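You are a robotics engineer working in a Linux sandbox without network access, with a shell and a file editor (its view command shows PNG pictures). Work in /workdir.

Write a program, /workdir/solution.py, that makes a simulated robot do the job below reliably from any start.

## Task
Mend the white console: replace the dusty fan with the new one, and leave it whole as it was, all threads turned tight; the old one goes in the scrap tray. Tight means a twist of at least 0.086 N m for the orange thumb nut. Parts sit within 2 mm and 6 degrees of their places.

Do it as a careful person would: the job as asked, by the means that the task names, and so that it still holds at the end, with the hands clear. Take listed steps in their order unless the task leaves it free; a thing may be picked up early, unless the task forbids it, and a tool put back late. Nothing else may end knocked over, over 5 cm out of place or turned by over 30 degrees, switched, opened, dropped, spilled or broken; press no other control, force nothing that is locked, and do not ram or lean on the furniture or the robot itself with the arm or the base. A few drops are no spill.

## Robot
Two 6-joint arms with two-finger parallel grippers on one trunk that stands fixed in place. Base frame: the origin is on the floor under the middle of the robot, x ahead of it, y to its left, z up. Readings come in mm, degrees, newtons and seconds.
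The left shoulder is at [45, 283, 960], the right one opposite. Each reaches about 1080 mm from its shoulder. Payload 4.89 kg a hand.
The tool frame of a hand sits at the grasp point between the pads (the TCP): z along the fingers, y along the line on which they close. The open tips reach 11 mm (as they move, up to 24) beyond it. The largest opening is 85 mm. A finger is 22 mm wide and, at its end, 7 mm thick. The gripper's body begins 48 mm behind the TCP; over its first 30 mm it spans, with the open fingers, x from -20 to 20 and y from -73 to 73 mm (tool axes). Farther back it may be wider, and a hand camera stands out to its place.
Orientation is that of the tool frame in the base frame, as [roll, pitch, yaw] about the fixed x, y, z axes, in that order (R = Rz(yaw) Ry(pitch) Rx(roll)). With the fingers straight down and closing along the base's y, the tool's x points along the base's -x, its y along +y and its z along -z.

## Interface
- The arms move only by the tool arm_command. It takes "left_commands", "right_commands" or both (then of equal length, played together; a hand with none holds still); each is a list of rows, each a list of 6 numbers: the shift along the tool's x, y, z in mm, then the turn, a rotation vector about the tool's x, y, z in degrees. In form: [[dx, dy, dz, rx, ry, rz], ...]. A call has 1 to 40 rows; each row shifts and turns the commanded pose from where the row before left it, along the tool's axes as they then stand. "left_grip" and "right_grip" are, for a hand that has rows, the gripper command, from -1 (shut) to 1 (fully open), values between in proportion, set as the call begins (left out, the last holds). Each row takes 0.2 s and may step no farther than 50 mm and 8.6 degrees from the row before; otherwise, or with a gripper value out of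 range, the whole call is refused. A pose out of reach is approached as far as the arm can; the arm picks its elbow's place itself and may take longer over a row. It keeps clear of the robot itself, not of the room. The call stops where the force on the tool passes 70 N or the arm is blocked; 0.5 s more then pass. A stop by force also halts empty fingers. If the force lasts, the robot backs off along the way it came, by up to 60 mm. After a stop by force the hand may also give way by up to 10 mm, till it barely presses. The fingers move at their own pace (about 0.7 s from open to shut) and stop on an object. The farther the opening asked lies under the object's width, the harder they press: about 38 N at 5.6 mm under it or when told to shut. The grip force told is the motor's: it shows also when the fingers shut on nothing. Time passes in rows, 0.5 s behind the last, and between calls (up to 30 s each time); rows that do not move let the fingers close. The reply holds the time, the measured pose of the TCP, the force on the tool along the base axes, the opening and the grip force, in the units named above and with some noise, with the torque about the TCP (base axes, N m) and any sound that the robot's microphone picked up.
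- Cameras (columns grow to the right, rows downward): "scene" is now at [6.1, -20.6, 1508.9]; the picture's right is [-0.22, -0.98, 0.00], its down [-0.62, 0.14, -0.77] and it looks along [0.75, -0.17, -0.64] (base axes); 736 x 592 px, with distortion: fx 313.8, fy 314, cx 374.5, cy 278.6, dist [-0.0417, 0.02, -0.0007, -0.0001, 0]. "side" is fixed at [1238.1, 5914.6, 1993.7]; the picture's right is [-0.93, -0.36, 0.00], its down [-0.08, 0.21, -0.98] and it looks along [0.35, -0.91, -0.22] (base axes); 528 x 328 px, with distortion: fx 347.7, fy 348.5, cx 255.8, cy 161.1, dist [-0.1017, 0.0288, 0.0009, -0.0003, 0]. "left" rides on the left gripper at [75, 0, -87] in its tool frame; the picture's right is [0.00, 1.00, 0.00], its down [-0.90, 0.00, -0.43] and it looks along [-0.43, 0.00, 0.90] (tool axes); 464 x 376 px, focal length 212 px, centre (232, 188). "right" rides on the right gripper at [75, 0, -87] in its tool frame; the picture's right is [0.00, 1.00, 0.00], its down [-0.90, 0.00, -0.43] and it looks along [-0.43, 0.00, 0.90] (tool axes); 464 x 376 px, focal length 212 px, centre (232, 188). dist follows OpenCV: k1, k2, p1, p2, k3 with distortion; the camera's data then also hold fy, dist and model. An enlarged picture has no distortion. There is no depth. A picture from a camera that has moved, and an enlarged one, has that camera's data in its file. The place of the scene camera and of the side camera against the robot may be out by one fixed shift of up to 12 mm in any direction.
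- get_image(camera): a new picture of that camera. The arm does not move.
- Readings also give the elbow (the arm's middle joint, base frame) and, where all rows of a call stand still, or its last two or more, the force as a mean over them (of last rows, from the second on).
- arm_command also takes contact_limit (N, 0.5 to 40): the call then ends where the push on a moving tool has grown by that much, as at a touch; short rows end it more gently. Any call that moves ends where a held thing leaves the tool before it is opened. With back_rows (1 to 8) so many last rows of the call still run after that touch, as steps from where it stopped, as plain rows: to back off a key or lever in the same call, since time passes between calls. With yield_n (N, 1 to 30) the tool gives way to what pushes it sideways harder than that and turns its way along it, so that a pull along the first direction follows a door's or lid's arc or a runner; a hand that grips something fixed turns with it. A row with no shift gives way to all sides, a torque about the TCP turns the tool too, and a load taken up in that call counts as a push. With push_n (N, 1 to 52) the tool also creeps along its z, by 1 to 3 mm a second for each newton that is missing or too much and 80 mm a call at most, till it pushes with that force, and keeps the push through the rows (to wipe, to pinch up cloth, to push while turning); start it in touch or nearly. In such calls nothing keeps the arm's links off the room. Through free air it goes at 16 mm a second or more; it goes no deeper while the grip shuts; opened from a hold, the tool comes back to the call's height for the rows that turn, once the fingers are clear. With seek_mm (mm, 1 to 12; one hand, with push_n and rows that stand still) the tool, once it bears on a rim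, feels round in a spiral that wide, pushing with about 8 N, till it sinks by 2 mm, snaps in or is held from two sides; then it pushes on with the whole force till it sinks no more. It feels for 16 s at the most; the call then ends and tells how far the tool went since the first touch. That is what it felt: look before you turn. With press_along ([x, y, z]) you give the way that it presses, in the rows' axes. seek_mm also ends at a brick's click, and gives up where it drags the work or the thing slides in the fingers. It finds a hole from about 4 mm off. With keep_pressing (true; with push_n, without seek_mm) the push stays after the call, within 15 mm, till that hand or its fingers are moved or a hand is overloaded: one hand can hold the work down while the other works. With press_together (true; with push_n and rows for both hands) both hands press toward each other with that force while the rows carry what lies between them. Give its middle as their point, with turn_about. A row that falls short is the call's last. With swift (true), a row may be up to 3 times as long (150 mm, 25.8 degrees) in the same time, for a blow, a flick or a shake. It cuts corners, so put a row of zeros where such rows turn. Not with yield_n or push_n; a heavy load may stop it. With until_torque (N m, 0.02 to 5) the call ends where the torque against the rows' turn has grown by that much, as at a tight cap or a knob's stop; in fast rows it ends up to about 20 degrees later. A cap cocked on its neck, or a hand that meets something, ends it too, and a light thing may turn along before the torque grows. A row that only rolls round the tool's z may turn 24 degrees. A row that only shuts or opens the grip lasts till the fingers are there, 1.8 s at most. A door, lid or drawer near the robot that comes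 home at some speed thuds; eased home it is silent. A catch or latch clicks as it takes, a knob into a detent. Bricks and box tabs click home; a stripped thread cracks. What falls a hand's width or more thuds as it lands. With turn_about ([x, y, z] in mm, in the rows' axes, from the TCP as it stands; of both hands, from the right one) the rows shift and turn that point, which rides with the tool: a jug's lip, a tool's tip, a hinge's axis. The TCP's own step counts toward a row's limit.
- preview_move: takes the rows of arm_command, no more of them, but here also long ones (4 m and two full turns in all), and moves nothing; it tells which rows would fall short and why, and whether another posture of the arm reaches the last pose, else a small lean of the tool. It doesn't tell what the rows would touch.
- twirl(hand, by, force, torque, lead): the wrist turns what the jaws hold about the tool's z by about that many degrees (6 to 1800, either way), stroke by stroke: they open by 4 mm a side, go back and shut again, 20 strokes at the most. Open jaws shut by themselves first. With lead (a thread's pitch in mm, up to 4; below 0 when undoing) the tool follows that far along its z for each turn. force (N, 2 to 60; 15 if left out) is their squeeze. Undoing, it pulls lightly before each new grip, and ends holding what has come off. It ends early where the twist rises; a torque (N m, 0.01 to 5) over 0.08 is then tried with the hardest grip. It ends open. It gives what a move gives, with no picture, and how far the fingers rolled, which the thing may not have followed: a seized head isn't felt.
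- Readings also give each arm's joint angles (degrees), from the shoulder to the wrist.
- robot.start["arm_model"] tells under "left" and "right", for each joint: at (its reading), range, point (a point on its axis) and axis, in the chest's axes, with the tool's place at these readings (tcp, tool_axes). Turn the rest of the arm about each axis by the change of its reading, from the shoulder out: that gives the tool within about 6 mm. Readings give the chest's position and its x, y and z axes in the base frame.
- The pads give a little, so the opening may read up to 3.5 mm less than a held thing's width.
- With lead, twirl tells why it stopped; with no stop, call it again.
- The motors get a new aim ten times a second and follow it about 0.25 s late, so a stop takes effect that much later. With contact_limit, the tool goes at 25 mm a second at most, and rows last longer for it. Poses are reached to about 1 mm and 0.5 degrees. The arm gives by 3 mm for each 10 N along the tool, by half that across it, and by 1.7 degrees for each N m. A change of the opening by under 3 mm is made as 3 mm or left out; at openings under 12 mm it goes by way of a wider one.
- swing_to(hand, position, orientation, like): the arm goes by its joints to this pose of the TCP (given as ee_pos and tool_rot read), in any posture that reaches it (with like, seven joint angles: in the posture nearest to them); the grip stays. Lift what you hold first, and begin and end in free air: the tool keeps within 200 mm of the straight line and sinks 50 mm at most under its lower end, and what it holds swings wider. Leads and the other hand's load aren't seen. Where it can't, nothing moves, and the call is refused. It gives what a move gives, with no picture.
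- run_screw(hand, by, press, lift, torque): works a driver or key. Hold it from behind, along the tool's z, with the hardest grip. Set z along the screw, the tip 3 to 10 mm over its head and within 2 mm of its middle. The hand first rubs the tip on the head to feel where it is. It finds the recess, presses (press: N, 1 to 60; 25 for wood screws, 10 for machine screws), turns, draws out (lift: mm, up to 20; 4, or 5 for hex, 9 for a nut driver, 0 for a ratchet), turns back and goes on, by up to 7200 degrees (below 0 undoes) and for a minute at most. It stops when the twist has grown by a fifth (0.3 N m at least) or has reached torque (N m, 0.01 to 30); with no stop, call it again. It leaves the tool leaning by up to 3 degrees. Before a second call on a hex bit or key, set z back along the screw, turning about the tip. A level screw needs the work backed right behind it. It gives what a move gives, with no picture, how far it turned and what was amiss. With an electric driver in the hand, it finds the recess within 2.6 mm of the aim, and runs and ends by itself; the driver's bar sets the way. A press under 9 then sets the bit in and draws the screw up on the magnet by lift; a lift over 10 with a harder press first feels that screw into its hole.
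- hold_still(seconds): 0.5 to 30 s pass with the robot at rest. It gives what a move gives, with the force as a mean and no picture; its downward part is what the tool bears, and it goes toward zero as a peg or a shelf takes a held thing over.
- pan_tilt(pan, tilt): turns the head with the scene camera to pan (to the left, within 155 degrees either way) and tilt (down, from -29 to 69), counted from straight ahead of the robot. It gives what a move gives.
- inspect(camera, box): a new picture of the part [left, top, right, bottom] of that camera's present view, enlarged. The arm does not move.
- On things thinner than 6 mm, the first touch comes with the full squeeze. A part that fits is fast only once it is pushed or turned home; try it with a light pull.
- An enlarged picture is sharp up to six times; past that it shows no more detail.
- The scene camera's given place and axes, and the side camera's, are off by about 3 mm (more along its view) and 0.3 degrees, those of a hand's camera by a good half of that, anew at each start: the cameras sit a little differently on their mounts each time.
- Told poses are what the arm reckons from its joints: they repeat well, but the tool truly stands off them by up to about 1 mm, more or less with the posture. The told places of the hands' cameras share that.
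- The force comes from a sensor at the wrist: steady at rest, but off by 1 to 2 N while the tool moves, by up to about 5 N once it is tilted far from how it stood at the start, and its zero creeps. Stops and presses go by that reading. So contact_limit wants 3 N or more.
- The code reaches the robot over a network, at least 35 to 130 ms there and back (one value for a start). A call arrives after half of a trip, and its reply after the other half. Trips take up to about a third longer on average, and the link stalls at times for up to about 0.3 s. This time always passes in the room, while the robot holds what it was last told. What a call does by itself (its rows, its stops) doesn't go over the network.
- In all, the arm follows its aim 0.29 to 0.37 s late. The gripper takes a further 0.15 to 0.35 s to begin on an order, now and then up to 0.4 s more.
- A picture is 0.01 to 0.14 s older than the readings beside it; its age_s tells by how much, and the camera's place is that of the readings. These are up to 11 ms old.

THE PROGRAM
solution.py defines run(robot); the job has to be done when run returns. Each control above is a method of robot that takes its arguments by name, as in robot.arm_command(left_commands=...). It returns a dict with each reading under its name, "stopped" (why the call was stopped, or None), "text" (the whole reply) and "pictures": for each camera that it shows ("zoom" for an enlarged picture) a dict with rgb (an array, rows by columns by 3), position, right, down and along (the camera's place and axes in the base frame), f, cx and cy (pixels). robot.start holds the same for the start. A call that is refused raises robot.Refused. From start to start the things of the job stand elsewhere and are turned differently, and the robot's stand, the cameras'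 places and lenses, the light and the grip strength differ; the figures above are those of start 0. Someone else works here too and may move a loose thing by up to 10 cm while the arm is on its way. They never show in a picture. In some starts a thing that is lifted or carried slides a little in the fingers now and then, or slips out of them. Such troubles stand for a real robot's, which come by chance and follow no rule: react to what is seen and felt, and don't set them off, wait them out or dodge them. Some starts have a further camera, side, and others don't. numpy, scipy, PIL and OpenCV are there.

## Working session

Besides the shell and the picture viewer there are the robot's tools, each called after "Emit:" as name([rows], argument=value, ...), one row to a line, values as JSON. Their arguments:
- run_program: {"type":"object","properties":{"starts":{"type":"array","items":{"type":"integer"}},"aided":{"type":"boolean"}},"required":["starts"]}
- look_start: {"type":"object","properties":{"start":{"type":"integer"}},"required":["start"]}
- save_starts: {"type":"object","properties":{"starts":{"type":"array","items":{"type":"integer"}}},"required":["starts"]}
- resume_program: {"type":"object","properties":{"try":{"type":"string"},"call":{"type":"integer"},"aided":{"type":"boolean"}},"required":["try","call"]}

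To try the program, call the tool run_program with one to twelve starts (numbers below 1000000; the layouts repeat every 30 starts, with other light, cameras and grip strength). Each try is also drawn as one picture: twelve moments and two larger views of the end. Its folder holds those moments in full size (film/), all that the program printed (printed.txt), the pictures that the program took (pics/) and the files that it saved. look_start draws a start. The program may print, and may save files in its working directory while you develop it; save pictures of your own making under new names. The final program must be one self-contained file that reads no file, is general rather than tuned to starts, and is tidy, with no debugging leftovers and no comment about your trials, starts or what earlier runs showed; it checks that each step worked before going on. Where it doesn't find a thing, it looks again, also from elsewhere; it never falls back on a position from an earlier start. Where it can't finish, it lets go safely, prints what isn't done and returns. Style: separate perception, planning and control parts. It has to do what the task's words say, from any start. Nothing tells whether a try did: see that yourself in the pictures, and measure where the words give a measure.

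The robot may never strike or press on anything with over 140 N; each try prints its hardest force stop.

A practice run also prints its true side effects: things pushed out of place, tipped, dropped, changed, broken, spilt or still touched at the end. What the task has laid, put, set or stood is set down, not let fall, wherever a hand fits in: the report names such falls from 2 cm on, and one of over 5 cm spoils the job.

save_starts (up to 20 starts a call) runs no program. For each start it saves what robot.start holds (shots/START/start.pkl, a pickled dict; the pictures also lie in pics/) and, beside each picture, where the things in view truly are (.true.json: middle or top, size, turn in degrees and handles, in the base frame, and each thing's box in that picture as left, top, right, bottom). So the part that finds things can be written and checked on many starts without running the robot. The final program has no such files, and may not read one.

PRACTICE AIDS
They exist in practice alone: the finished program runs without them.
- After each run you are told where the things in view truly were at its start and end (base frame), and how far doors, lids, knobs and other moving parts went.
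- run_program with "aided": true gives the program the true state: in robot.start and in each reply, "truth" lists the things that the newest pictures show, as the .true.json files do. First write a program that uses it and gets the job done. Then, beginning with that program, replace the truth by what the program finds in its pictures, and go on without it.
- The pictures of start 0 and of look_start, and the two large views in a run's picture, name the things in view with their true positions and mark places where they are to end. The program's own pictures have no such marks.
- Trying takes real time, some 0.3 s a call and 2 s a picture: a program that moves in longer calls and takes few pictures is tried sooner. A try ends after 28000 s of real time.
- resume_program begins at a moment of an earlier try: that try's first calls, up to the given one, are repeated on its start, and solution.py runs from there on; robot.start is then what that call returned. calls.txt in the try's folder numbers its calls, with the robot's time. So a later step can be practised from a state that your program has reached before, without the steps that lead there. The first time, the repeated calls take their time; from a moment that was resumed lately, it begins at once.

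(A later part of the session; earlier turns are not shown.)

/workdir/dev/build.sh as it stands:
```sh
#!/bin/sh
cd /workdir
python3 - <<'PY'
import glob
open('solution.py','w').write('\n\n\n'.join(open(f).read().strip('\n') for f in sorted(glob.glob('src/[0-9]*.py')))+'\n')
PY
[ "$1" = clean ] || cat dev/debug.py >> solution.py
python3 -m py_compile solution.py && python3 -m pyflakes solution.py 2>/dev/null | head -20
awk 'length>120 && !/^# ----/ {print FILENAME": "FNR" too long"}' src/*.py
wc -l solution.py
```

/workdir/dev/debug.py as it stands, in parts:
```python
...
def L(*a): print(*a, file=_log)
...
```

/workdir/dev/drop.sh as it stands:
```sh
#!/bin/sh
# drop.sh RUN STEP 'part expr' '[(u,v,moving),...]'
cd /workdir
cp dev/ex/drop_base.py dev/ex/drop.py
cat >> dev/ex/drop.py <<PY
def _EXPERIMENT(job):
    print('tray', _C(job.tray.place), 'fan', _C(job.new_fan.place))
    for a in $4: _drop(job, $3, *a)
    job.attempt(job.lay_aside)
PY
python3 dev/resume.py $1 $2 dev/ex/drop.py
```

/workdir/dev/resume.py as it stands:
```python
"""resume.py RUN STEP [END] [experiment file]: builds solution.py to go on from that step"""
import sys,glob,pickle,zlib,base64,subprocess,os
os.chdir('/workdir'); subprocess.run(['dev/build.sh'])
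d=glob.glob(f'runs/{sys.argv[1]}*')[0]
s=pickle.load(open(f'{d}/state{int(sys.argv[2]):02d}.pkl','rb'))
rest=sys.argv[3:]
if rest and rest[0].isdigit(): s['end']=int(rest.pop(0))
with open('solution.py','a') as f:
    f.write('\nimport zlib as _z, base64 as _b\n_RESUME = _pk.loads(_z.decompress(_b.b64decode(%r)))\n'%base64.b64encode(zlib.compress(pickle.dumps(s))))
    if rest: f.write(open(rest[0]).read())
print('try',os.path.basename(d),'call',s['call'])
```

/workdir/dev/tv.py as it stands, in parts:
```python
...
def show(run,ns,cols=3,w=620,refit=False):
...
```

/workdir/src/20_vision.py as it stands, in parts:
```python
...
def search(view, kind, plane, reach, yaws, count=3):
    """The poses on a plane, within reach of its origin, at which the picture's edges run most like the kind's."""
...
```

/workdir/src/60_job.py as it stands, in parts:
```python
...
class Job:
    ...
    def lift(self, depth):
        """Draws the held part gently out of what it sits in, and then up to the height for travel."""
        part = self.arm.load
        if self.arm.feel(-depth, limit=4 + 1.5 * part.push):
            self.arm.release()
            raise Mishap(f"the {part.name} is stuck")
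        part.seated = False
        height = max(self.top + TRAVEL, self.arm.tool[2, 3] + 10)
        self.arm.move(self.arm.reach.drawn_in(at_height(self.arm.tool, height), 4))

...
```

```bash
cd /workdir && cat > dev/slides.py <<'EOF'
import glob,re,sys
# how far held parts were found to have moved in the fingers
for d in sorted(glob.glob('runs/*')):
    if len(sys.argv)>1 and not d.split('/')[1].startswith(tuple(sys.argv[1:])): continue
    try: L=open(d+'/log.txt').read().split('\n')
    except: continue
    step=''; out=[]
    for i,l in enumerate(L):
        if re.match(r'(take_out|put_in|scrap) ',l): step=re.sub(r' t\d+ #\d+','',l)
        if l.startswith('    held'):
            v=[float(x) for x in re.search(r'\[(.*)\]',l).group(1).split()]
            if max(map(abs,v[:3]))>2.2 or max(map(abs,v[3:]))>2.5: out.append((step,v))
        if l.startswith('!! ') and not L[i+1].startswith('!! '): out.append((step,l[3:].split('Mishap')[-1]))
    print(d,*out[:5],sep='\n     ')
EOF
python3 dev/slides.py 020 032
```

```text
runs/020_start0
     ('take_out dust filter', ' the dust filter slipped out of the fingers')
     ('take_out dust filter', 'take_out Unfinished the dust filter is not to be seen')
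runs/020_start1
     ('take_out hatch', [-1.27, 0.17, -4.32, -0.08, -0.47, 0.07])
     ('put_in guard', ' the fingers did not get hold of the guard')
     ('put_in guard', ' the guard slipped out of the fingers')
     ('put_in second nut', ' the second nut is off the middle of the fingers')
     ('put_in first nut', [2.29, 0.24, 0.01, -0.2, 0.1, -0.36])
runs/020_start10
     ('take_out hatch', [-2.74, -0.1, -0.44, -0.09, 0.28, -0.03])
     ('take_out dust filter', [5.58, -0.12, -0.36, 0.16, 0.67, -0.2])
     ('put_in second nut', ' the second nut is not to be made out in the fingers')
     ('put_in second nut', ' the second nut is not to be made out in the fingers')
     ('put_in second nut', [3.06, -0.13, 0.52, -0.2, -0.1, 0.34])
runs/020_start13
     ('put_in second nut', ' the second nut is off the middle of the fingers')
     ('put_in second nut', ' the second nut is off the middle of the fingers')
runs/020_start5
     ('take_out second nut', ' the arm did not get to where it was sent')
     ('take_out second nut', ' the arm did not get to where it was sent')
     ('take_out second nut', ' the arm did not get to where it was sent')
     ('take_out second nut', ' the arm did not get to where it was sent')
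     ('take_out second nut', ' the arm did not get to where it was sent')
runs/020_start7
     ('scrap ', [-1.28, -0.12, -5.41, -0.02, -1.43, -0.11])
     ('put_in new fan', [-0.58, -0.13, -5.08, 0.01, -0.57, -0.1])
     ('put_in guard', ' the fingers did not get hold of the guard')
     ('put_in second nut', ' the second nut is off the middle of the fingers')
     ('put_in first nut', ' the first nut is not to be made out in the fingers')
runs/032_start0
     ('scrap ', " the dusty fan did not come to lie on the tray's floor")
     ('scrap ', " the dusty fan did not come to lie on the tray's floor")
     ('scrap ', " the dusty fan did not come to lie on the tray's floor")
     ('scrap ', " the dusty fan did not come to lie on the tray's floor")
     ('scrap ', " the dusty fan did not come to lie on the tray's floor")
runs/032_start1
     ('put_in new fan', [1.01, 0.07, -2.48, -0.66, -0.22, 0.04])
     ('put_in second nut', ' the fingers did not get hold of the second nut')
runs/032_start11
     ('put_in new fan', ' the new fan slipped out of the fingers')
     ('put_in guard', [-0.44, 0.06, -3.55, 0.06, 2.06, 0.12])
runs/032_start12
runs/032_start17
runs/032_start18
     ('scrap ', [-0.54, 0.02, -3.97, -0.04, 0.04, -0.08])
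     ('put_in hatch', [-0.25, 0.02, -6.62, 0.03, -0.06, -0.16])
runs/032_start21
     ('put_in first nut', ' the first nut does not go onto its stud')
runs/032_start22
     ('put_in second nut', ' the fingers did not get hold of the second nut')
     ('put_in hatch', [2.21, 0.31, 1.06, -0.01, -0.01, 0.07])
runs/032_start26
     ('put_in second nut', ' the second nut does not go onto its stud')
     ('put_in second nut', ' the second nut binds on its thread')
     ('put_in second nut', ' something is in the way of the fingers at the second nut')
     ('put_in second nut', ' something is in the way of the fingers at the second nut')
     ('put_in second nut', ' something is in the way of the fingers at the second nut')
runs/032_start5
     ('put_in dust filter', ' the fingers did not get hold of the dust filter')
runs/032_start7
     ('put_in dust filter', ' the dust filter slipped out of the fingers')
     ('put_in dust filter', ' the dust filter does not go into its seat')
runs/032_start8
     ('take_out guard', [0.04, 0.32, -3.36, 0.05, 1.48, -0.03])
     ('put_in guard', ' the guard slipped out of the fingers')
     ('put_in dust filter', ' the fingers did not get hold of the dust filter')
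```

```bash
cd /workdir && dev/drop.sh 032_start17 9 'job.guard' '[(-200,0,0),(-100,0,1),(-95,10,0),(-112,0,0),(-145,0,0),(-215,96,0),(-215,45,0),(-75,0,0),(60,0,1),(-135,0,0),(-20,0,1),(-126,0,0),(-55,0,0)]'
```

```text
1648 solution.py
try 032_start17 call 191
```

Emit:
resume_program(try="032_start17", call=191, aided=true)

```text
start 17: the program ran to its end; ended at 637 s after 189 calls; force stops 0; side effects: none; picture: runs/034_start17/film.png
truly, at the start (base frame, mm): new fan middle [496.0, 0.0, 756.0], turned 138.0 degrees; fan hatch middle [711.0, -39.0, 821.0], turned -45.0 degrees; scrap top [626.0, 180.0, 754.0], turned -45.0 degrees; scrap tray middle [626.0, 180.0, 762.0], turned -45.0 degrees; yellow small plug middle [534.0, 323.0, 749.0], turned 135.0 degrees; blue flat plug middle [512.0, 355.0, 749.0], turned 135.0 degrees; white console middle [711.0, -39.0, 784.0], turned -45.0 degrees; purple small plug middle [478.0, 375.0, 749.0], turned 135.0 degrees; red flat plug middle [457.0, 408.0, 749.0], turned 135.0 degrees; green small plug middle [423.0, 428.0, 749.0], turned 135.0 degrees; yellow lead middle [633.0, 423.0, 747.0]; console work board middle [732.0, -18.0, 749.0], turned -45.0 degrees; blue lead middle [614.0, 457.0, 747.0]
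truly, at the end (base frame, mm): new fan middle [711.0, -39.0, 783.0], turned -135.0 degrees; fan guard middle [567.0, 100.0, 755.0], turned 125.0 degrees; dust filter middle [404.0, 260.0, 747.0], turned -45.0 degrees; orange thumb nut middle [501.0, 101.0, 755.0], turned -93.0 degrees; orange thumb nut middle [448.0, 104.0, 755.0], turned -69.0 degrees; fan hatch middle [867.0, -244.0, 759.0], turned -45.0 degrees; dusty fan middle [623.0, 182.0, 761.0], turned -45.0 degrees; scrap top [626.0, 180.0, 754.0], turned -45.0 degrees; scrap tray middle [626.0, 180.0, 762.0], turned -45.0 degrees; white console middle [711.0, -39.0, 784.0], turned -45.0 degrees; console work board middle [732.0, -18.0, 749.0], turned -45.0 degrees; yellow small plug middle [534.0, 323.0, 749.0], turned 135.0 degrees; blue flat plug middle [512.0, 355.0, 749.0], turned 135.0 degrees; purple small plug middle [478.0, 375.0, 749.0], turned 135.0 degrees; red flat plug middle [457.0, 408.0, 749.0], turned 135.0 degrees; yellow lead middle [633.0, 423.0, 747.0]
tray [-214.71   96.08  -68.83] y-0.01 t0.07 fan [ -0.17   0.05 -41.96] y-0.13 t0.08
DROP guard -200 0 0 -> [-200.2     0.09  -67.86] y1.76 t0.07 tilt 0
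    back in 54s, 35 calls, views 3-16 True [ 0.    0.19 -0.41 -0.   -0.36  0.26] [-200.11    0.15   22.14] y1.76 t0.07 tilt 0
DROP guard -100 0 1 -> [-107.49    0.46    0.05] y-2.24 t0.07 tilt 0
    back in 19s, 14 calls, views 17-21 True [ 0.41  0.22  0.4   0.1  -0.33 -0.15] [-107.47    0.47   23.05] y-2.24 t0.07 tilt 0
DROP guard -95 10 0 -> [-94.73  10.3    0.03] y0.76 t0.07 tilt 0
    back in 19s, 14 calls, views 22-26 True [-0.02  0.25 -0.28  0.18  1.34  0.37] [-94.7   10.32  23.03] y0.76 t0.07 tilt 0
DROP guard -112 0 0 -> [-112.45   -1.64    0.06] y-0.24 t0.07 tilt 0
    back in 19s, 14 calls, views 27-31 True [ 0.    0.17  0.23 -0.01 -0.43  0.07] [-112.42   -0.21   22.06] y-0.24 t0.07 tilt 0
DROP guard -145 0 0 -> [-200.21   -2.74  -67.85] y169.76 t0.07 tilt 180
Setback: the fingers did not get hold of the guard.
Setback: the fingers did not get hold of the guard.
Setback: the fingers did not get hold of the guard.
Setback: the fingers did not get hold of the guard.
Setback: the fingers did not get hold of the guard.
Setback: the fingers did not get hold of the guard.
Setback: the fingers did not get hold of the guard.
Stopped: the fingers did not get hold of the guard. Not done: experiment.
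time 637.3 calls 380 views 47
```

```bash
cd /workdir && n=$(grep -n "^DROP" runs/034_start17/log.txt | head -1 | cut -d: -f1); dev/fl 034_start17 $n $((n+70)) 170 | grep -v "^  #\|TRUE"; cat > /tmp/s.py <<'EOF'
exec(open('dev/tv.py').read())
show('034_start17',[4,5,6,33,34,35],3,520)
EOF
python3 /tmp/s.py; grep -n "fit v3[3-6]" runs/034_start17/log.txt | cut -c1-170
```

```text
DROP guard -200 0 [-200.2     0.09  -67.86] y1.76 t0.07 tilt 0
take guard t372 #206
find guard t372 #206
    fit v4 GUARD [-216.97   97.52  -56.96] y-0.50 t3.45 vs guess [20.08 97.43 20.89  2.47 -2.51 -0.44] q [0.48, 0.37, 0.34, 0.34] seen 1.00 1.2s
examine guard t373 #208
    fit v5 GUARD [-217.65   95.73  -52.23] y-90.28 t6.34 vs guess [ 1.79 -0.68 15.62 -3.91 -4.9  -0.06] q [0.27, 0.25, 0.25, 0.23] seen 1.00 0.6s
    fit v6 GUARD [-215.9    91.21  -55.99] y-92.44 t9.02 vs guess [ 6.3   1.11 11.85 -8.41  3.16 -1.82] q [0.27, 0.26, 0.26, 0.24] seen 1.00 0.6s
examine guard t381 #212
    fit v7 GUARD [-217.54   95.25  -55.05] y89.73 t4.29 vs guess [-2.27  0.56 12.79  2.88 -3.17  0.2 ] q [0.26, 0.25, 0.25, 0.24] seen 1.00 0.5s
    fit v8 GUARD [-220.32  102.36  -64.18] y87.04 t4.15 vs guess [ 4.82  3.38  3.66 -4.19 -0.48 -2.59] q [0.28, 0.27, 0.26, 0.25] seen 1.00 0.5s
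examine guard t387 #217
    fit v9 GUARD [-241.67   78.22  -17.34] y62.96 t1.17 vs guess [ 12.17 -10.53   9.47  -0.17   1.1    7.38] q [0.22, 0.21, 0.2, 0.2] seen 0.94 0.6s
    fit v10 GUARD [-254.45   68.75  -31.29] y72.68 t71.17 vs guess [-2.85 -5.36 -4.5  54.66 45.61 -8.62] q [0.24, 0.24, 0.23, 0.23] seen 1.00 0.6s
examine guard t392 #221
    fit v11 GUARD [-240.7    78.96  -27.02] y-130.32 t3.41 vs guess [-13.34  10.92  -0.21  -1.97  -2.7   -5.94] q [0.22, 0.2, 0.19, 0.18] seen 0.93 0.5s
    fit v12 GUARD [-247.37   70.96  -38.73] y-136.81 t65.41 vs guess [ -2.99   9.95 -11.93 -58.25 -31.69 -31.15] q [0.19, 0.19, 0.18, 0.17] seen 1.00 0.6s
    fit v13 GUARD [-200.03   -0.16  -68.38] y1.57 t1.57 vs guess [-51.86  -1.05   9.42   0.47   1.45   1.56] q [0.73, 0.72, 0.71, 0.36] seen 1.00 1.1s
examine guard t404 #229
    fit v14 GUARD [-199.87   -0.04  -67.52] y1.58 t0.28 vs guess [ 0.16  0.12 10.27  0.07  0.22  0.01] q [0.87, 0.87, 0.87, 0.87] seen 1.00 0.5s
    fit v15 GUARD [-199.95    0.23  -67.76] y1.54 t0.20 vs guess [ 0.09  0.39 10.04  0.07 -0.25 -0.02] q [0.88, 0.88, 0.88, 0.88] seen 1.00 0.6s
close_on guard t411 #233
    held [-0.21  0.   -0.3  -0.   -0.1   0.  ]
measure_held  t426 #240
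    fit v16 GUARD [-200.22    0.38   21.99] y1.46 t0.12 vs guess [ 0.21  0.19 -0.11 -0.   -0.26  0.26] q [0.83, 0.81, 0.75, 0.72] seen 0.56 0.4s
    held [ 0.    0.19 -0.41 -0.   -0.36  0.26]
take guard t426 #241
DROP guard -100 0 [-107.49    0.46    0.05] y-2.24 t0.07 tilt 0
220:    fit v33 GUARD [-200.52   -2.35  -61.96] y-9.56 t1.18 vs guess [-17.6   -2.74  15.84   0.89  -0.87  -9.56] q [0.76, 0.76, 0.72, 0.6] seen 1.00 1.2s
226:    fit v34 GUARD [-200.36   -2.72  -59.6 ] y-9.63 t0.26 vs guess [ 0.22 -0.37  8.19  0.29  0.03 -0.07] q [0.76, 0.76, 0.76, 0.75] seen 1.00 0.6s
227:    fit v35 GUARD [-200.41   -2.45  -60.03] y-9.61 t0.29 vs guess [ 0.13 -0.12  7.77  0.1  -0.34 -0.05] q [0.78, 0.78, 0.78, 0.78] seen 1.00 0.6s
245:    fit v36 GUARD [-200.43   -2.49  -60.  ] y-9.57 t0.53 vs guess [-0.01 -0.03  7.79 -0.32  0.32  0.04] q [0.75, 0.75, 0.75, 0.75] seen 1.00 0.5s
```

View /workdir/dev/t.png

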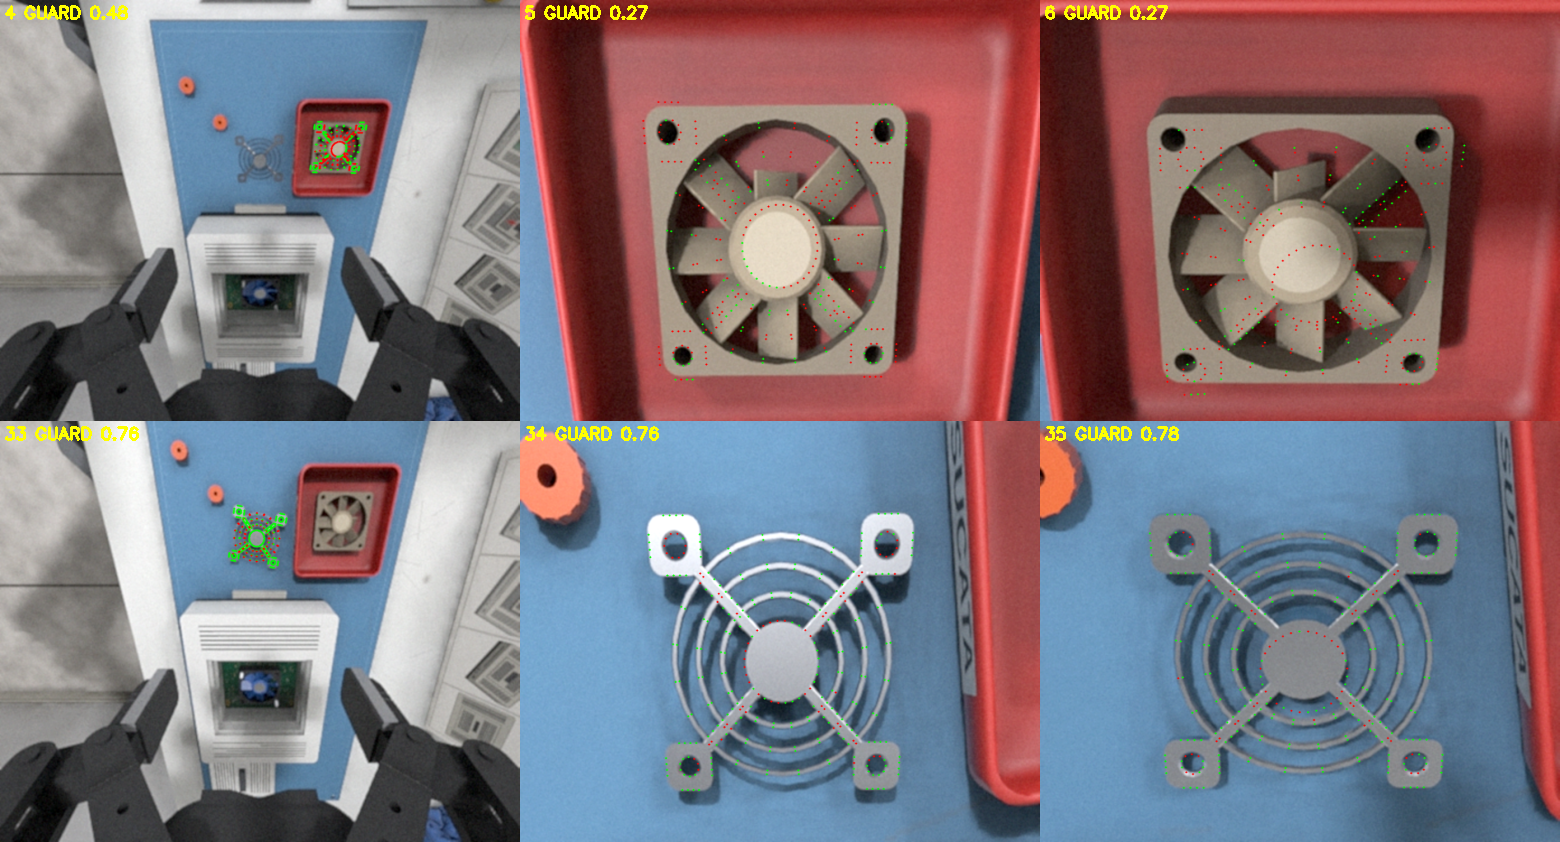

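```bash
cd /workdir && dev/build.sh
```

```text
1648 solution.py
```

Emit:
run_program(starts=[2,3,4,6,9,10,13,14,15,16,19,20], aided=true)

```text
start 2: the program ran to its end; ended at 55 s after 36 calls; force stops 0; side effects: none; picture: runs/035_start2/film.png
truly, at the start (base frame, mm): new fan middle [522.0, 91.0, 757.0], turned -133.0 degrees; fan hatch middle [781.0, -39.0, 821.0], turned -45.0 degrees; scrap top [697.0, 180.0, 754.0], turned -45.0 degrees; scrap tray middle [697.0, 180.0, 762.0], turned -45.0 degrees; yellow small plug middle [604.0, 323.0, 749.0], turned 135.0 degrees; blue flat plug middle [583.0, 355.0, 749.0], turned 135.0 degrees; purple small plug middle [549.0, 375.0, 749.0], turned 135.0 degrees; red flat plug middle [528.0, 408.0, 749.0], turned 135.0 degrees; yellow lead middle [704.0, 423.0, 747.0]; blue lead middle [684.0, 457.0, 747.0]; green small plug middle [494.0, 428.0, 749.0], turned 135.0 degrees; purple lead middle [648.0, 474.0, 747.0]; lead mat middle [653.0, 479.0, 742.0], turned -45.0 degrees; red lead middle [629.0, 509.0, 747.0]; green lead middle [594.0, 528.0, 747.0]; white console middle [781.0, -39.0, 784.0], turned -45.0 degrees
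truly, at the end (base frame, mm): new fan middle [522.0, 91.0, 757.0], turned -133.0 degrees; dust filter middle [781.0, -39.0, 807.0], turned -45.0 degrees; fan hatch middle [938.0, -246.0, 759.0], turned -45.0 degrees; scrap top [697.0, 180.0, 754.0], turned -45.0 degrees; white console middle [781.0, -39.0, 784.0], turned -45.0 degrees; console work board middle [803.0, -18.0, 749.0], turned -45.0 degrees
Stopped: 41.5 is not a number from 0.5 to 40. Not done: take out the hatch; take out the dust filter; take out the first nut; take out the second nut; take out the guard; put the dusty fan in the scrap tray; fit the new fan; fit the guard; fit the second nut; fit the first nut; fit the dust filter; fit the hatch; check the work.
time 55.3 calls 35 views 8

start 3: the program ran to its end; ended at 60 s after 34 calls; force stops 0; side effects: none; picture: runs/035_start3/film.png
truly, at the start (base frame, mm): new fan middle [555.0, -146.0, 755.0], turned 99.0 degrees; fan hatch middle [781.0, -180.0, 821.0], turned -45.0 degrees; scrap top [697.0, 39.0, 754.0], turned -45.0 degrees; blue flat plug middle [583.0, 214.0, 749.0], turned 135.0 degrees; yellow small plug middle [604.0, 182.0, 749.0], turned 135.0 degrees; purple small plug middle [549.0, 233.0, 749.0], turned 135.0 degrees; red flat plug middle [528.0, 266.0, 749.0], turned 135.0 degrees; green small plug middle [494.0, 286.0, 749.0], turned 135.0 degrees; yellow lead middle [704.0, 281.0, 747.0]; purple lead middle [648.0, 333.0, 747.0]; scrap tray middle [697.0, 39.0, 762.0], turned -45.0 degrees; blue lead middle [684.0, 315.0, 747.0]; white console middle [781.0, -180.0, 784.0], turned -45.0 degrees; lead mat middle [653.0, 337.0, 742.0], turned -45.0 degrees; red lead middle [629.0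, 368.0, 747.0]; green lead middle [594.0, 386.0, 747.0]
truly, at the end (base frame, mm): new fan middle [555.0, -146.0, 755.0], turned 99.0 degrees; dust filter middle [781.0, -180.0, 807.0], turned -45.0 degrees; fan hatch middle [398.0, 37.0, 749.0], turned -45.0 degrees; scrap top [696.0, 39.0, 754.0], turned -45.0 degrees; purple small plug middle [549.0, 233.0, 749.0], turned 135.0 degrees; yellow small plug middle [604.0, 182.0, 749.0], turned 135.0 degrees; blue flat plug middle [583.0, 214.0, 749.0], turned 135.0 degrees; red flat plug middle [528.0, 266.0, 749.0], turned 135.0 degrees; green small plug middle [494.0, 286.0, 749.0], turned 135.0 degrees; scrap tray middle [696.0, 39.0, 762.0], turned -45.0 degrees
Stopped: 41.5 is not a number from 0.5 to 40. Not done: take out the hatch; take out the dust filter; take out the first nut; take out the second nut; take out the guard; put the dusty fan in the scrap tray; fit the new fan; fit the guard; fit the second nut; fit the first nut; fit the dust filter; fit the hatch; check the work.
time 59.5 calls 33 views 7

start 4: the program ran to its end; ended at 55 s after 34 calls; force stops 0; side effects: none; picture: runs/035_start4/film.png
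truly, at the start (base frame, mm): new fan middle [613.0, 47.0, 757.0], turned 82.0 degrees; fan hatch middle [852.0, -110.0, 821.0], turned -45.0 degrees; scrap top [767.0, 110.0, 754.0], turned -45.0 degrees; blue flat plug middle [654.0, 285.0, 749.0], turned 135.0 degrees; yellow small plug middle [675.0, 252.0, 749.0], turned 135.0 degrees; purple small plug middle [619.0, 304.0, 749.0], turned 135.0 degrees; red flat plug middle [599.0, 337.0, 749.0], turned 135.0 degrees; yellow lead middle [775.0, 352.0, 747.0]; purple lead middle [719.0, 404.0, 747.0]; green small plug middle [565.0, 357.0, 749.0], turned 135.0 degrees; blue lead middle [755.0, 386.0, 747.0]; lead mat middle [723.0, 408.0, 742.0], turned -45.0 degrees; red lead middle [700.0, 438.0, 747.0]; green lead middle [665.0, 457.0, 747.0]; scrap tray middle [767.0, 110.0, 762.0], turned -45.0 degrees; yellow flat plug middle [876.0, 454.0, 749.0], turned -45.0 degrees
truly, at the end (base frame, mm): new fan middle [613.0, 47.0, 757.0], turned 82.0 degrees; dust filter middle [852.0, -110.0, 807.0], turned -45.0 degrees; fan hatch middle [470.0, 103.0, 749.0], turned -45.0 degrees; scrap top [767.0, 110.0, 754.0], turned -45.0 degrees; purple small plug middle [619.0, 304.0, 749.0], turned 135.0 degrees; yellow small plug middle [675.0, 252.0, 749.0], turned 135.0 degrees; blue flat plug middle [654.0, 285.0, 749.0], turned 135.0 degrees; red flat plug middle [599.0, 337.0, 749.0], turned 135.0 degrees; green small plug middle [565.0, 357.0, 749.0], turned 135.0 degrees; scrap tray middle [767.0, 110.0, 762.0], turned -45.0 degrees
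Stopped: 41.5 is not a number from 0.5 to 40. Not done: take out the hatch; take out the dust filter; take out the first nut; take out the second nut; take out the guard; put the dusty fan in the scrap tray; fit the new fan; fit the guard; fit the second nut; fit the first nut; fit the dust filter; fit the hatch; check the work.
time 54.5 calls 33 views 7

start 6: the program ran to its end; ended at 62 s after 36 calls; force stops 0; side effects: none; picture: runs/035_start6/film.png
truly, at the start (base frame, mm): new fan middle [506.0, 42.0, 757.0], turned 168.0 degrees; fan hatch middle [711.0, -39.0, 821.0], turned -45.0 degrees; scrap top [626.0, 180.0, 754.0], turned -45.0 degrees; white console middle [711.0, -39.0, 784.0], turned -45.0 degrees; yellow small plug middle [534.0, 323.0, 749.0], turned 135.0 degrees; blue flat plug middle [512.0, 355.0, 749.0], turned 135.0 degrees; scrap tray middle [626.0, 180.0, 762.0], turned -45.0 degrees; purple small plug middle [478.0, 375.0, 749.0], turned 135.0 degrees; console work board middle [732.0, -18.0, 749.0], turned -45.0 degrees; red flat plug middle [457.0, 408.0, 749.0], turned 135.0 degrees; green small plug middle [423.0, 428.0, 749.0], turned 135.0 degrees; yellow lead middle [633.0, 423.0, 747.0]; blue lead middle [614.0, 457.0, 747.0]; purple lead middle [578.0, 474.0, 747.0]; lead mat middle [582.0, 479.0, 742.0], turned -45.0 degrees; red lead middle [559.0, 509.0, 747.0]
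truly, at the end (base frame, mm): new fan middle [506.0, 42.0, 757.0], turned 168.0 degrees; dust filter middle [711.0, -39.0, 807.0], turned -45.0 degrees; fan hatch middle [860.0, -245.0, 759.0], turned -45.0 degrees; scrap top [626.0, 180.0, 754.0], turned -45.0 degrees; white console middle [711.0, -39.0, 784.0], turned -45.0 degrees; console work board middle [732.0, -18.0, 749.0], turned -45.0 degrees; green lead middle [523.0, 528.0, 747.0]
Stopped: 41.5 is not a number from 0.5 to 40. Not done: take out the hatch; take out the dust filter; take out the first nut; take out the second nut; take out the guard; put the dusty fan in the scrap tray; fit the new fan; fit the guard; fit the second nut; fit the first nut; fit the dust filter; fit the hatch; check the work.
time 62.1 calls 35 views 8

start 9: the program ran to its end; ended at 59 s after 36 calls; force stops 0; side effects: none; picture: runs/035_start9/film.png
truly, at the start (base frame, mm): new fan middle [514.0, 4.0, 757.0], turned 22.0 degrees; fan hatch middle [746.0, -74.0, 821.0], turned -45.0 degrees; scrap top [661.0, 145.0, 754.0], turned -45.0 degrees; yellow small plug middle [569.0, 288.0, 749.0], turned 135.0 degrees; scrap tray middle [661.0, 145.0, 762.0], turned -45.0 degrees; blue flat plug middle [548.0, 320.0, 749.0], turned 135.0 degrees; purple small plug middle [513.0, 339.0, 749.0], turned 135.0 degrees; red flat plug middle [493.0, 372.0, 749.0], turned 135.0 degrees; green small plug middle [459.0, 392.0, 749.0], turned 135.0 degrees; white console middle [746.0, -74.0, 784.0], turned -45.0 degrees; yellow lead middle [669.0, 387.0, 747.0]; blue lead middle [649.0, 421.0, 747.0]; purple lead middle [613.0, 439.0, 747.0]; lead mat middle [617.0, 443.0, 742.0], turned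 -45.0 degrees; red lead middle [594.0, 474.0, 747.0]; console work board middle [767.0, -53.0, 749.0], turned -45.0 degrees
truly, at the end (base frame, mm): new fan middle [514.0, 4.0, 757.0], turned 22.0 degrees; dust filter middle [746.0, -74.0, 807.0], turned -45.0 degrees; fan hatch middle [902.0, -280.0, 759.0], turned -45.0 degrees; scrap top [661.0, 145.0, 754.0], turned -45.0 degrees; white console middle [746.0, -74.0, 784.0], turned -45.0 degrees; console work board middle [767.0, -53.0, 749.0], turned -45.0 degrees
Stopped: 41.5 is not a number from 0.5 to 40. Not done: take out the hatch; take out the dust filter; take out the first nut; take out the second nut; take out the guard; put the dusty fan in the scrap tray; fit the new fan; fit the guard; fit the second nut; fit the first nut; fit the dust filter; fit the hatch; check the work.
time 58.6 calls 35 views 8

start 10: the program ran to its end; ended at 58 s after 36 calls; force stops 0; side effects: none; picture: runs/035_start10/film.png
truly, at the start (base frame, mm): new fan middle [509.0, 61.0, 757.0], turned 16.0 degrees; fan hatch middle [746.0, -4.0, 821.0], turned -45.0 degrees; scrap top [661.0, 216.0, 754.0], turned -45.0 degrees; yellow small plug middle [569.0, 358.0, 749.0], turned 135.0 degrees; scrap tray middle [661.0, 216.0, 762.0], turned -45.0 degrees; blue flat plug middle [548.0, 391.0, 749.0], turned 135.0 degrees; white console middle [746.0, -4.0, 784.0], turned -45.0 degrees; purple small plug middle [513.0, 410.0, 749.0], turned 135.0 degrees; yellow lead middle [669.0, 458.0, 747.0]; red flat plug middle [493.0, 443.0, 749.0], turned 135.0 degrees; blue lead middle [649.0, 492.0, 747.0]; purple lead middle [613.0, 510.0, 747.0]; lead mat middle [617.0, 514.0,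 742.0], turned -45.0 degrees; green small plug middle [459.0, 463.0, 749.0], turned 135.0 degrees; console work board middle [767.0, 18.0, 749.0], turned -45.0 degrees; red lead middle [594.0, 544.0, 747.0]
truly, at the end (base frame, mm): new fan middle [509.0, 61.0, 757.0], turned 16.0 degrees; dust filter middle [746.0, -4.0, 807.0], turned -45.0 degrees; fan hatch middle [425.0, 297.0, 749.0], turned -45.0 degrees; scrap top [661.0, 216.0, 754.0], turned -45.0 degrees; purple small plug middle [513.0, 410.0, 749.0], turned 135.0 degrees; blue flat plug middle [548.0, 391.0, 749.0], turned 135.0 degrees; yellow small plug middle [569.0, 358.0, 749.0], turned 135.0 degrees; red flat plug middle [493.0, 443.0, 749.0], turned 135.0 degrees; green small plug middle [459.0, 463.0, 749.0], turned 135.0 degrees; scrap tray middle [661.0, 216.0, 762.0], turned -45.0 degrees; purple lead middle [613.0, 510.0, 747.0]; yellow lead middle [669.0, 458.0, 747.0]; lead mat middle [617.0, 514.0, 742.0], turned -45.0 degrees; blue lead middle [649.0, 492.0, 747.0]; green lead middle [559.0, 563.0, 747.0]; red lead middle [594.0, 544.0, 747.0]
Stopped: 41.5 is not a number from 0.5 to 40. Not done: take out the hatch; take out the dust filter; take out the first nut; take out the second nut; take out the guard; put the dusty fan in the scrap tray; fit the new fan; fit the guard; fit the second nut; fit the first nut; fit the dust filter; fit the hatch; check the work.
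time 58.4 calls 35 views 8

start 13: the program ran to its end; ended at 56 s after 36 calls; force stops 0; side effects: none; picture: runs/035_start13/film.png
truly, at the start (base frame, mm): new fan middle [520.0, 134.0, 757.0], turned 48.0 degrees; fan hatch middle [746.0, -4.0, 821.0], turned -45.0 degrees; scrap top [661.0, 216.0, 754.0], turned -45.0 degrees; white console middle [746.0, -4.0, 784.0], turned -45.0 degrees; scrap tray middle [661.0, 216.0, 762.0], turned -45.0 degrees; yellow small plug middle [569.0, 358.0, 749.0], turned 135.0 degrees; blue flat plug middle [548.0, 391.0, 749.0], turned 135.0 degrees; console work board middle [767.0, 18.0, 749.0], turned -45.0 degrees; purple small plug middle [513.0, 410.0, 749.0], turned 135.0 degrees; red flat plug middle [493.0, 443.0, 749.0], turned 135.0 degrees; yellow lead middle [669.0, 458.0, 747.0]; green small plug middle [459.0, 463.0, 749.0], turned 135.0 degrees; blue lead middle [649.0, 492.0, 747.0]
truly, at the end (base frame, mm): new fan middle [520.0, 134.0, 757.0], turned 48.0 degrees; fan hatch middle [895.0, -211.0, 759.0], turned -45.0 degrees; scrap top [661.0, 216.0, 754.0], turned -45.0 degrees; white console middle [746.0, -4.0, 784.0], turned -45.0 degrees; console work board middle [767.0, 18.0, 749.0], turned -45.0 degrees; green lead middle [559.0, 563.0, 747.0]; green small plug middle [459.0, 463.0, 749.0], turned 135.0 degrees; console leaflet middle [1046.0, 167.0, 873.0], turned -38.0 degrees
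Stopped: 41.5 is not a number from 0.5 to 40. Not done: take out the hatch; take out the dust filter; take out the first nut; take out the second nut; take out the guard; put the dusty fan in the scrap tray; fit the new fan; fit the guard; fit the second nut; fit the first nut; fit the dust filter; fit the hatch; check the work.
time 55.6 calls 35 views 8

start 14: the program ran to its end; ended at 60 s after 36 calls; force stops 0; side effects: none; picture: runs/035_start14/film.png
truly, at the start (base frame, mm): new fan middle [511.0, -3.0, 757.0], turned -22.0 degrees; fan hatch middle [711.0, -110.0, 821.0], turned -45.0 degrees; scrap top [626.0, 110.0, 754.0], turned -45.0 degrees; scrap tray middle [626.0, 110.0, 762.0], turned -45.0 degrees; yellow lead middle [633.0, 352.0, 747.0]; yellow small plug middle [534.0, 252.0, 749.0], turned 135.0 degrees; blue lead middle [614.0, 386.0, 747.0]; blue flat plug middle [512.0, 285.0, 749.0], turned 135.0 degrees; console leaflet middle [934.0, 138.0, 873.0], turned -55.0 degrees; purple lead middle [578.0, 404.0, 747.0]; lead mat middle [582.0, 408.0, 742.0], turned -45.0 degrees; yellow flat plug middle [735.0, 454.0, 749.0], turned -45.0 degrees; purple small plug middle [478.0, 304.0, 749.0], turned 135.0 degrees; red lead middle [559.0, 438.0, 747.0]; blue small plug middle [714.0, 486.0, 749.0], turned -45.0 degrees; red flat plug middle [457.0, 337.0, 749.0], turned 135.0 degrees
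truly, at the end (base frame, mm): new fan middle [511.0, -3.0, 757.0], turned -22.0 degrees; dust filter middle [711.0, -110.0, 807.0], turned -45.0 degrees; fan hatch middle [866.0, -317.0, 759.0], turned -45.0 degrees; scrap top [626.0, 110.0, 754.0], turned -45.0 degrees; white console middle [711.0, -110.0, 784.0], turned -45.0 degrees; console work board middle [732.0, -88.0, 749.0], turned -45.0 degrees
Stopped: 41.5 is not a number from 0.5 to 40. Not done: take out the hatch; take out the dust filter; take out the first nut; take out the second nut; take out the guard; put the dusty fan in the scrap tray; fit the new fan; fit the guard; fit the second nut; fit the first nut; fit the dust filter; fit the hatch; check the work.
time 59.5 calls 35 views 8

start 15: the program ran to its end; ended at 60 s after 36 calls; force stops 0; side effects: none; picture: runs/035_start15/film.png
truly, at the start (base frame, mm): new fan middle [500.0, -43.0, 757.0], turned 127.0 degrees; fan hatch middle [746.0, -145.0, 821.0], turned -45.0 degrees; scrap top [661.0, 74.0, 754.0], turned -45.0 degrees; scrap tray middle [661.0, 74.0, 762.0], turned -45.0 degrees; yellow small plug middle [569.0, 217.0, 749.0], turned 135.0 degrees; blue flat plug middle [548.0, 249.0, 749.0], turned 135.0 degrees; purple small plug middle [513.0, 269.0, 749.0], turned 135.0 degrees; red flat plug middle [493.0, 302.0, 749.0], turned 135.0 degrees; white console middle [746.0, -145.0, 784.0], turned -45.0 degrees; green small plug middle [459.0, 322.0, 749.0], turned 135.0 degrees; yellow lead middle [669.0, 317.0, 747.0]; blue lead middle [649.0, 351.0, 747.0]; purple lead middle [613.0, 368.0, 747.0]; lead mat middle [617.0, 373.0, 742.0], turned -45.0 degrees; console work board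 middle [767.0, -124.0, 749.0], turned -45.0 degrees; red lead middle [594.0, 403.0, 747.0]
truly, at the end (base frame, mm): new fan middle [500.0, -43.0, 757.0], turned 127.0 degrees; dust filter middle [746.0, -145.0, 807.0], turned -45.0 degrees; fan hatch middle [902.0, -351.0, 759.0], turned -45.0 degrees; scrap top [661.0, 74.0, 754.0], turned -45.0 degrees; white console middle [746.0, -145.0, 784.0], turned -45.0 degrees; console work board middle [767.0, -124.0, 749.0], turned -45.0 degrees
Stopped: 41.5 is not a number from 0.5 to 40. Not done: take out the hatch; take out the dust filter; take out the first nut; take out the second nut; take out the guard; put the dusty fan in the scrap tray; fit the new fan; fit the guard; fit the second nut; fit the first nut; fit the dust filter; fit the hatch; check the work.
time 59.7 calls 35 views 8

start 16: the program ran to its end; ended at 61 s after 36 calls; force stops 0; side effects: none; picture: runs/035_start16/film.png
truly, at the start (base frame, mm): new fan middle [598.0, 40.0, 757.0], turned -159.0 degrees; fan hatch middle [817.0, -74.0, 821.0], turned -45.0 degrees; scrap top [732.0, 145.0, 754.0], turned -45.0 degrees; scrap tray middle [732.0, 145.0, 762.0], turned -45.0 degrees; yellow small plug middle [640.0, 288.0, 749.0], turned 135.0 degrees; blue flat plug middle [618.0, 320.0, 749.0], turned 135.0 degrees; purple small plug middle [584.0, 339.0, 749.0], turned 135.0 degrees; red flat plug middle [563.0, 372.0, 749.0], turned 135.0 degrees; yellow lead middle [739.0, 387.0, 747.0]; green small plug middle [529.0, 392.0, 749.0], turned 135.0 degrees; blue lead middle [720.0, 421.0, 747.0]; purple lead middle [684.0, 439.0, 747.0]; lead mat middle [688.0, 443.0, 742.0], turned -45.0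 degrees; red lead middle [665.0, 474.0, 747.0]; green lead middle [629.0, 492.0, 747.0]; white console middle [817.0, -74.0, 784.0], turned -45.0 degrees
truly, at the end (base frame, mm): new fan middle [598.0, 40.0, 757.0], turned -159.0 degrees; dust filter middle [817.0, -74.0, 807.0], turned -45.0 degrees; fan hatch middle [436.0, 138.0, 749.0], turned -45.0 degrees; scrap top [732.0, 145.0, 754.0], turned -45.0 degrees; purple small plug middle [584.0, 339.0, 749.0], turned 135.0 degrees; yellow small plug middle [640.0, 288.0, 749.0], turned 135.0 degrees; blue flat plug middle [618.0, 320.0, 749.0], turned 135.0 degrees; red flat plug middle [563.0, 372.0, 749.0], turned 135.0 degrees; green small plug middle [529.0, 392.0, 749.0], turned 135.0 degrees; scrap tray middle [732.0, 145.0, 762.0], turned -45.0 degrees
Stopped: 41.5 is not a number from 0.5 to 40. Not done: take out the hatch; take out the dust filter; take out the first nut; take out the second nut; take out the guard; put the dusty fan in the scrap tray; fit the new fan; fit the guard; fit the second nut; fit the first nut; fit the dust filter; fit the hatch; check the work.
time 61.1 calls 35 views 8

start 19: the program ran to its end; ended at 58 s after 36 calls; force stops 0; side effects: none; picture: runs/035_start19/film.png
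truly, at the start (base frame, mm): new fan middle [516.0, 8.0, 757.0], turned -119.0 degrees; fan hatch middle [711.0, -110.0, 821.0], turned -45.0 degrees; scrap top [626.0, 110.0, 754.0], turned -45.0 degrees; scrap tray middle [626.0, 110.0, 762.0], turned -45.0 degrees; yellow small plug middle [534.0, 252.0, 749.0], turned 135.0 degrees; blue flat plug middle [512.0, 285.0, 749.0], turned 135.0 degrees; purple small plug middle [478.0, 304.0, 749.0], turned 135.0 degrees; yellow lead middle [633.0, 352.0, 747.0]; red flat plug middle [457.0, 337.0, 749.0], turned 135.0 degrees; blue lead middle [614.0, 386.0, 747.0]; white console middle [711.0, -110.0, 784.0], turned -45.0 degrees; purple lead middle [578.0, 404.0, 747.0]; lead mat middle [582.0, 408.0, 742.0], turned -45.0 degrees; green small plug middle [423.0, 357.0, 749.0], turned 135.0 degrees; red lead middle [559.0, 438.0, 747.0]; green lead middle [523.0, 457.0, 747.0]
truly, at the end (base frame, mm): new fan middle [516.0, 8.0, 757.0], turned -119.0 degrees; dust filter middle [711.0, -110.0, 807.0], turned -45.0 degrees; fan hatch middle [861.0, -316.0, 759.0], turned -45.0 degrees; scrap top [626.0, 110.0, 754.0], turned -45.0 degrees; white console middle [711.0, -110.0, 784.0], turned -45.0 degrees; console work board middle [732.0, -88.0, 749.0], turned -45.0 degrees
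Stopped: 41.5 is not a number from 0.5 to 40. Not done: take out the hatch; take out the dust filter; take out the first nut; take out the second nut; take out the guard; put the dusty fan in the scrap tray; fit the new fan; fit the guard; fit the second nut; fit the first nut; fit the dust filter; fit the hatch; check the work.
time 58.1 calls 35 views 8

start 20: the program ran to its end; ended at 58 s after 36 calls; force stops 0; side effects: none; picture: runs/035_start20/film.png
truly, at the start (base frame, mm): new fan middle [549.0, 124.0, 757.0], turned 124.0 degrees; fan hatch middle [746.0, -4.0, 821.0], turned -45.0 degrees; scrap top [661.0, 216.0, 754.0], turned -45.0 degrees; yellow small plug middle [569.0, 358.0, 749.0], turned 135.0 degrees; blue flat plug middle [548.0, 391.0, 749.0], turned 135.0 degrees; purple small plug middle [513.0, 410.0, 749.0], turned 135.0 degrees; scrap tray middle [661.0, 216.0, 762.0], turned -45.0 degrees; red flat plug middle [493.0, 443.0, 749.0], turned 135.0 degrees; yellow lead middle [669.0, 458.0, 747.0]; blue lead middle [649.0, 492.0, 747.0]; purple lead middle [613.0, 510.0, 747.0]; green small plug middle [459.0, 463.0, 749.0], turned 135.0 degrees; lead mat middle [617.0, 514.0, 742.0], turned -45.0 degrees; red lead middle [594.0, 544.0, 747.0]; green lead middle [559.0, 563.0, 747.0]; white console middle [746.0, -4.0, 784.0], turned -45.0 degrees
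truly, at the end (base frame, mm): new fan middle [549.0, 124.0, 757.0], turned 124.0 degrees; dust filter middle [746.0, -4.0, 807.0], turned -45.0 degrees; fan hatch middle [895.0, -210.0, 759.0], turned -45.0 degrees; scrap top [661.0, 216.0, 754.0], turned -45.0 degrees; white console middle [746.0, -4.0, 784.0], turned -45.0 degrees; console work board middle [767.0, 18.0, 749.0], turned -45.0 degrees; green lead middle [559.0, 563.0, 747.0]; green small plug middle [459.0, 463.0, 749.0], turned 135.0 degrees
Stopped: 41.5 is not a number from 0.5 to 40. Not done: take out the hatch; take out the dust filter; take out the first nut; take out the second nut; take out the guard; put the dusty fan in the scrap tray; fit the new fan; fit the guard; fit the second nut; fit the first nut; fit the dust filter; fit the hatch; check the work.
time 58.2 calls 35 views 8
```

```bash
cd /workdir && sed -i 's/limit=4 + 1.5 \* part.push/limit=1.6 * part.push/' src/60_job.py && python3 -c "print(1.6*25)" && dev/build.sh && rm -rf runs/035_*
```

```text
40.0
1648 solution.py
```

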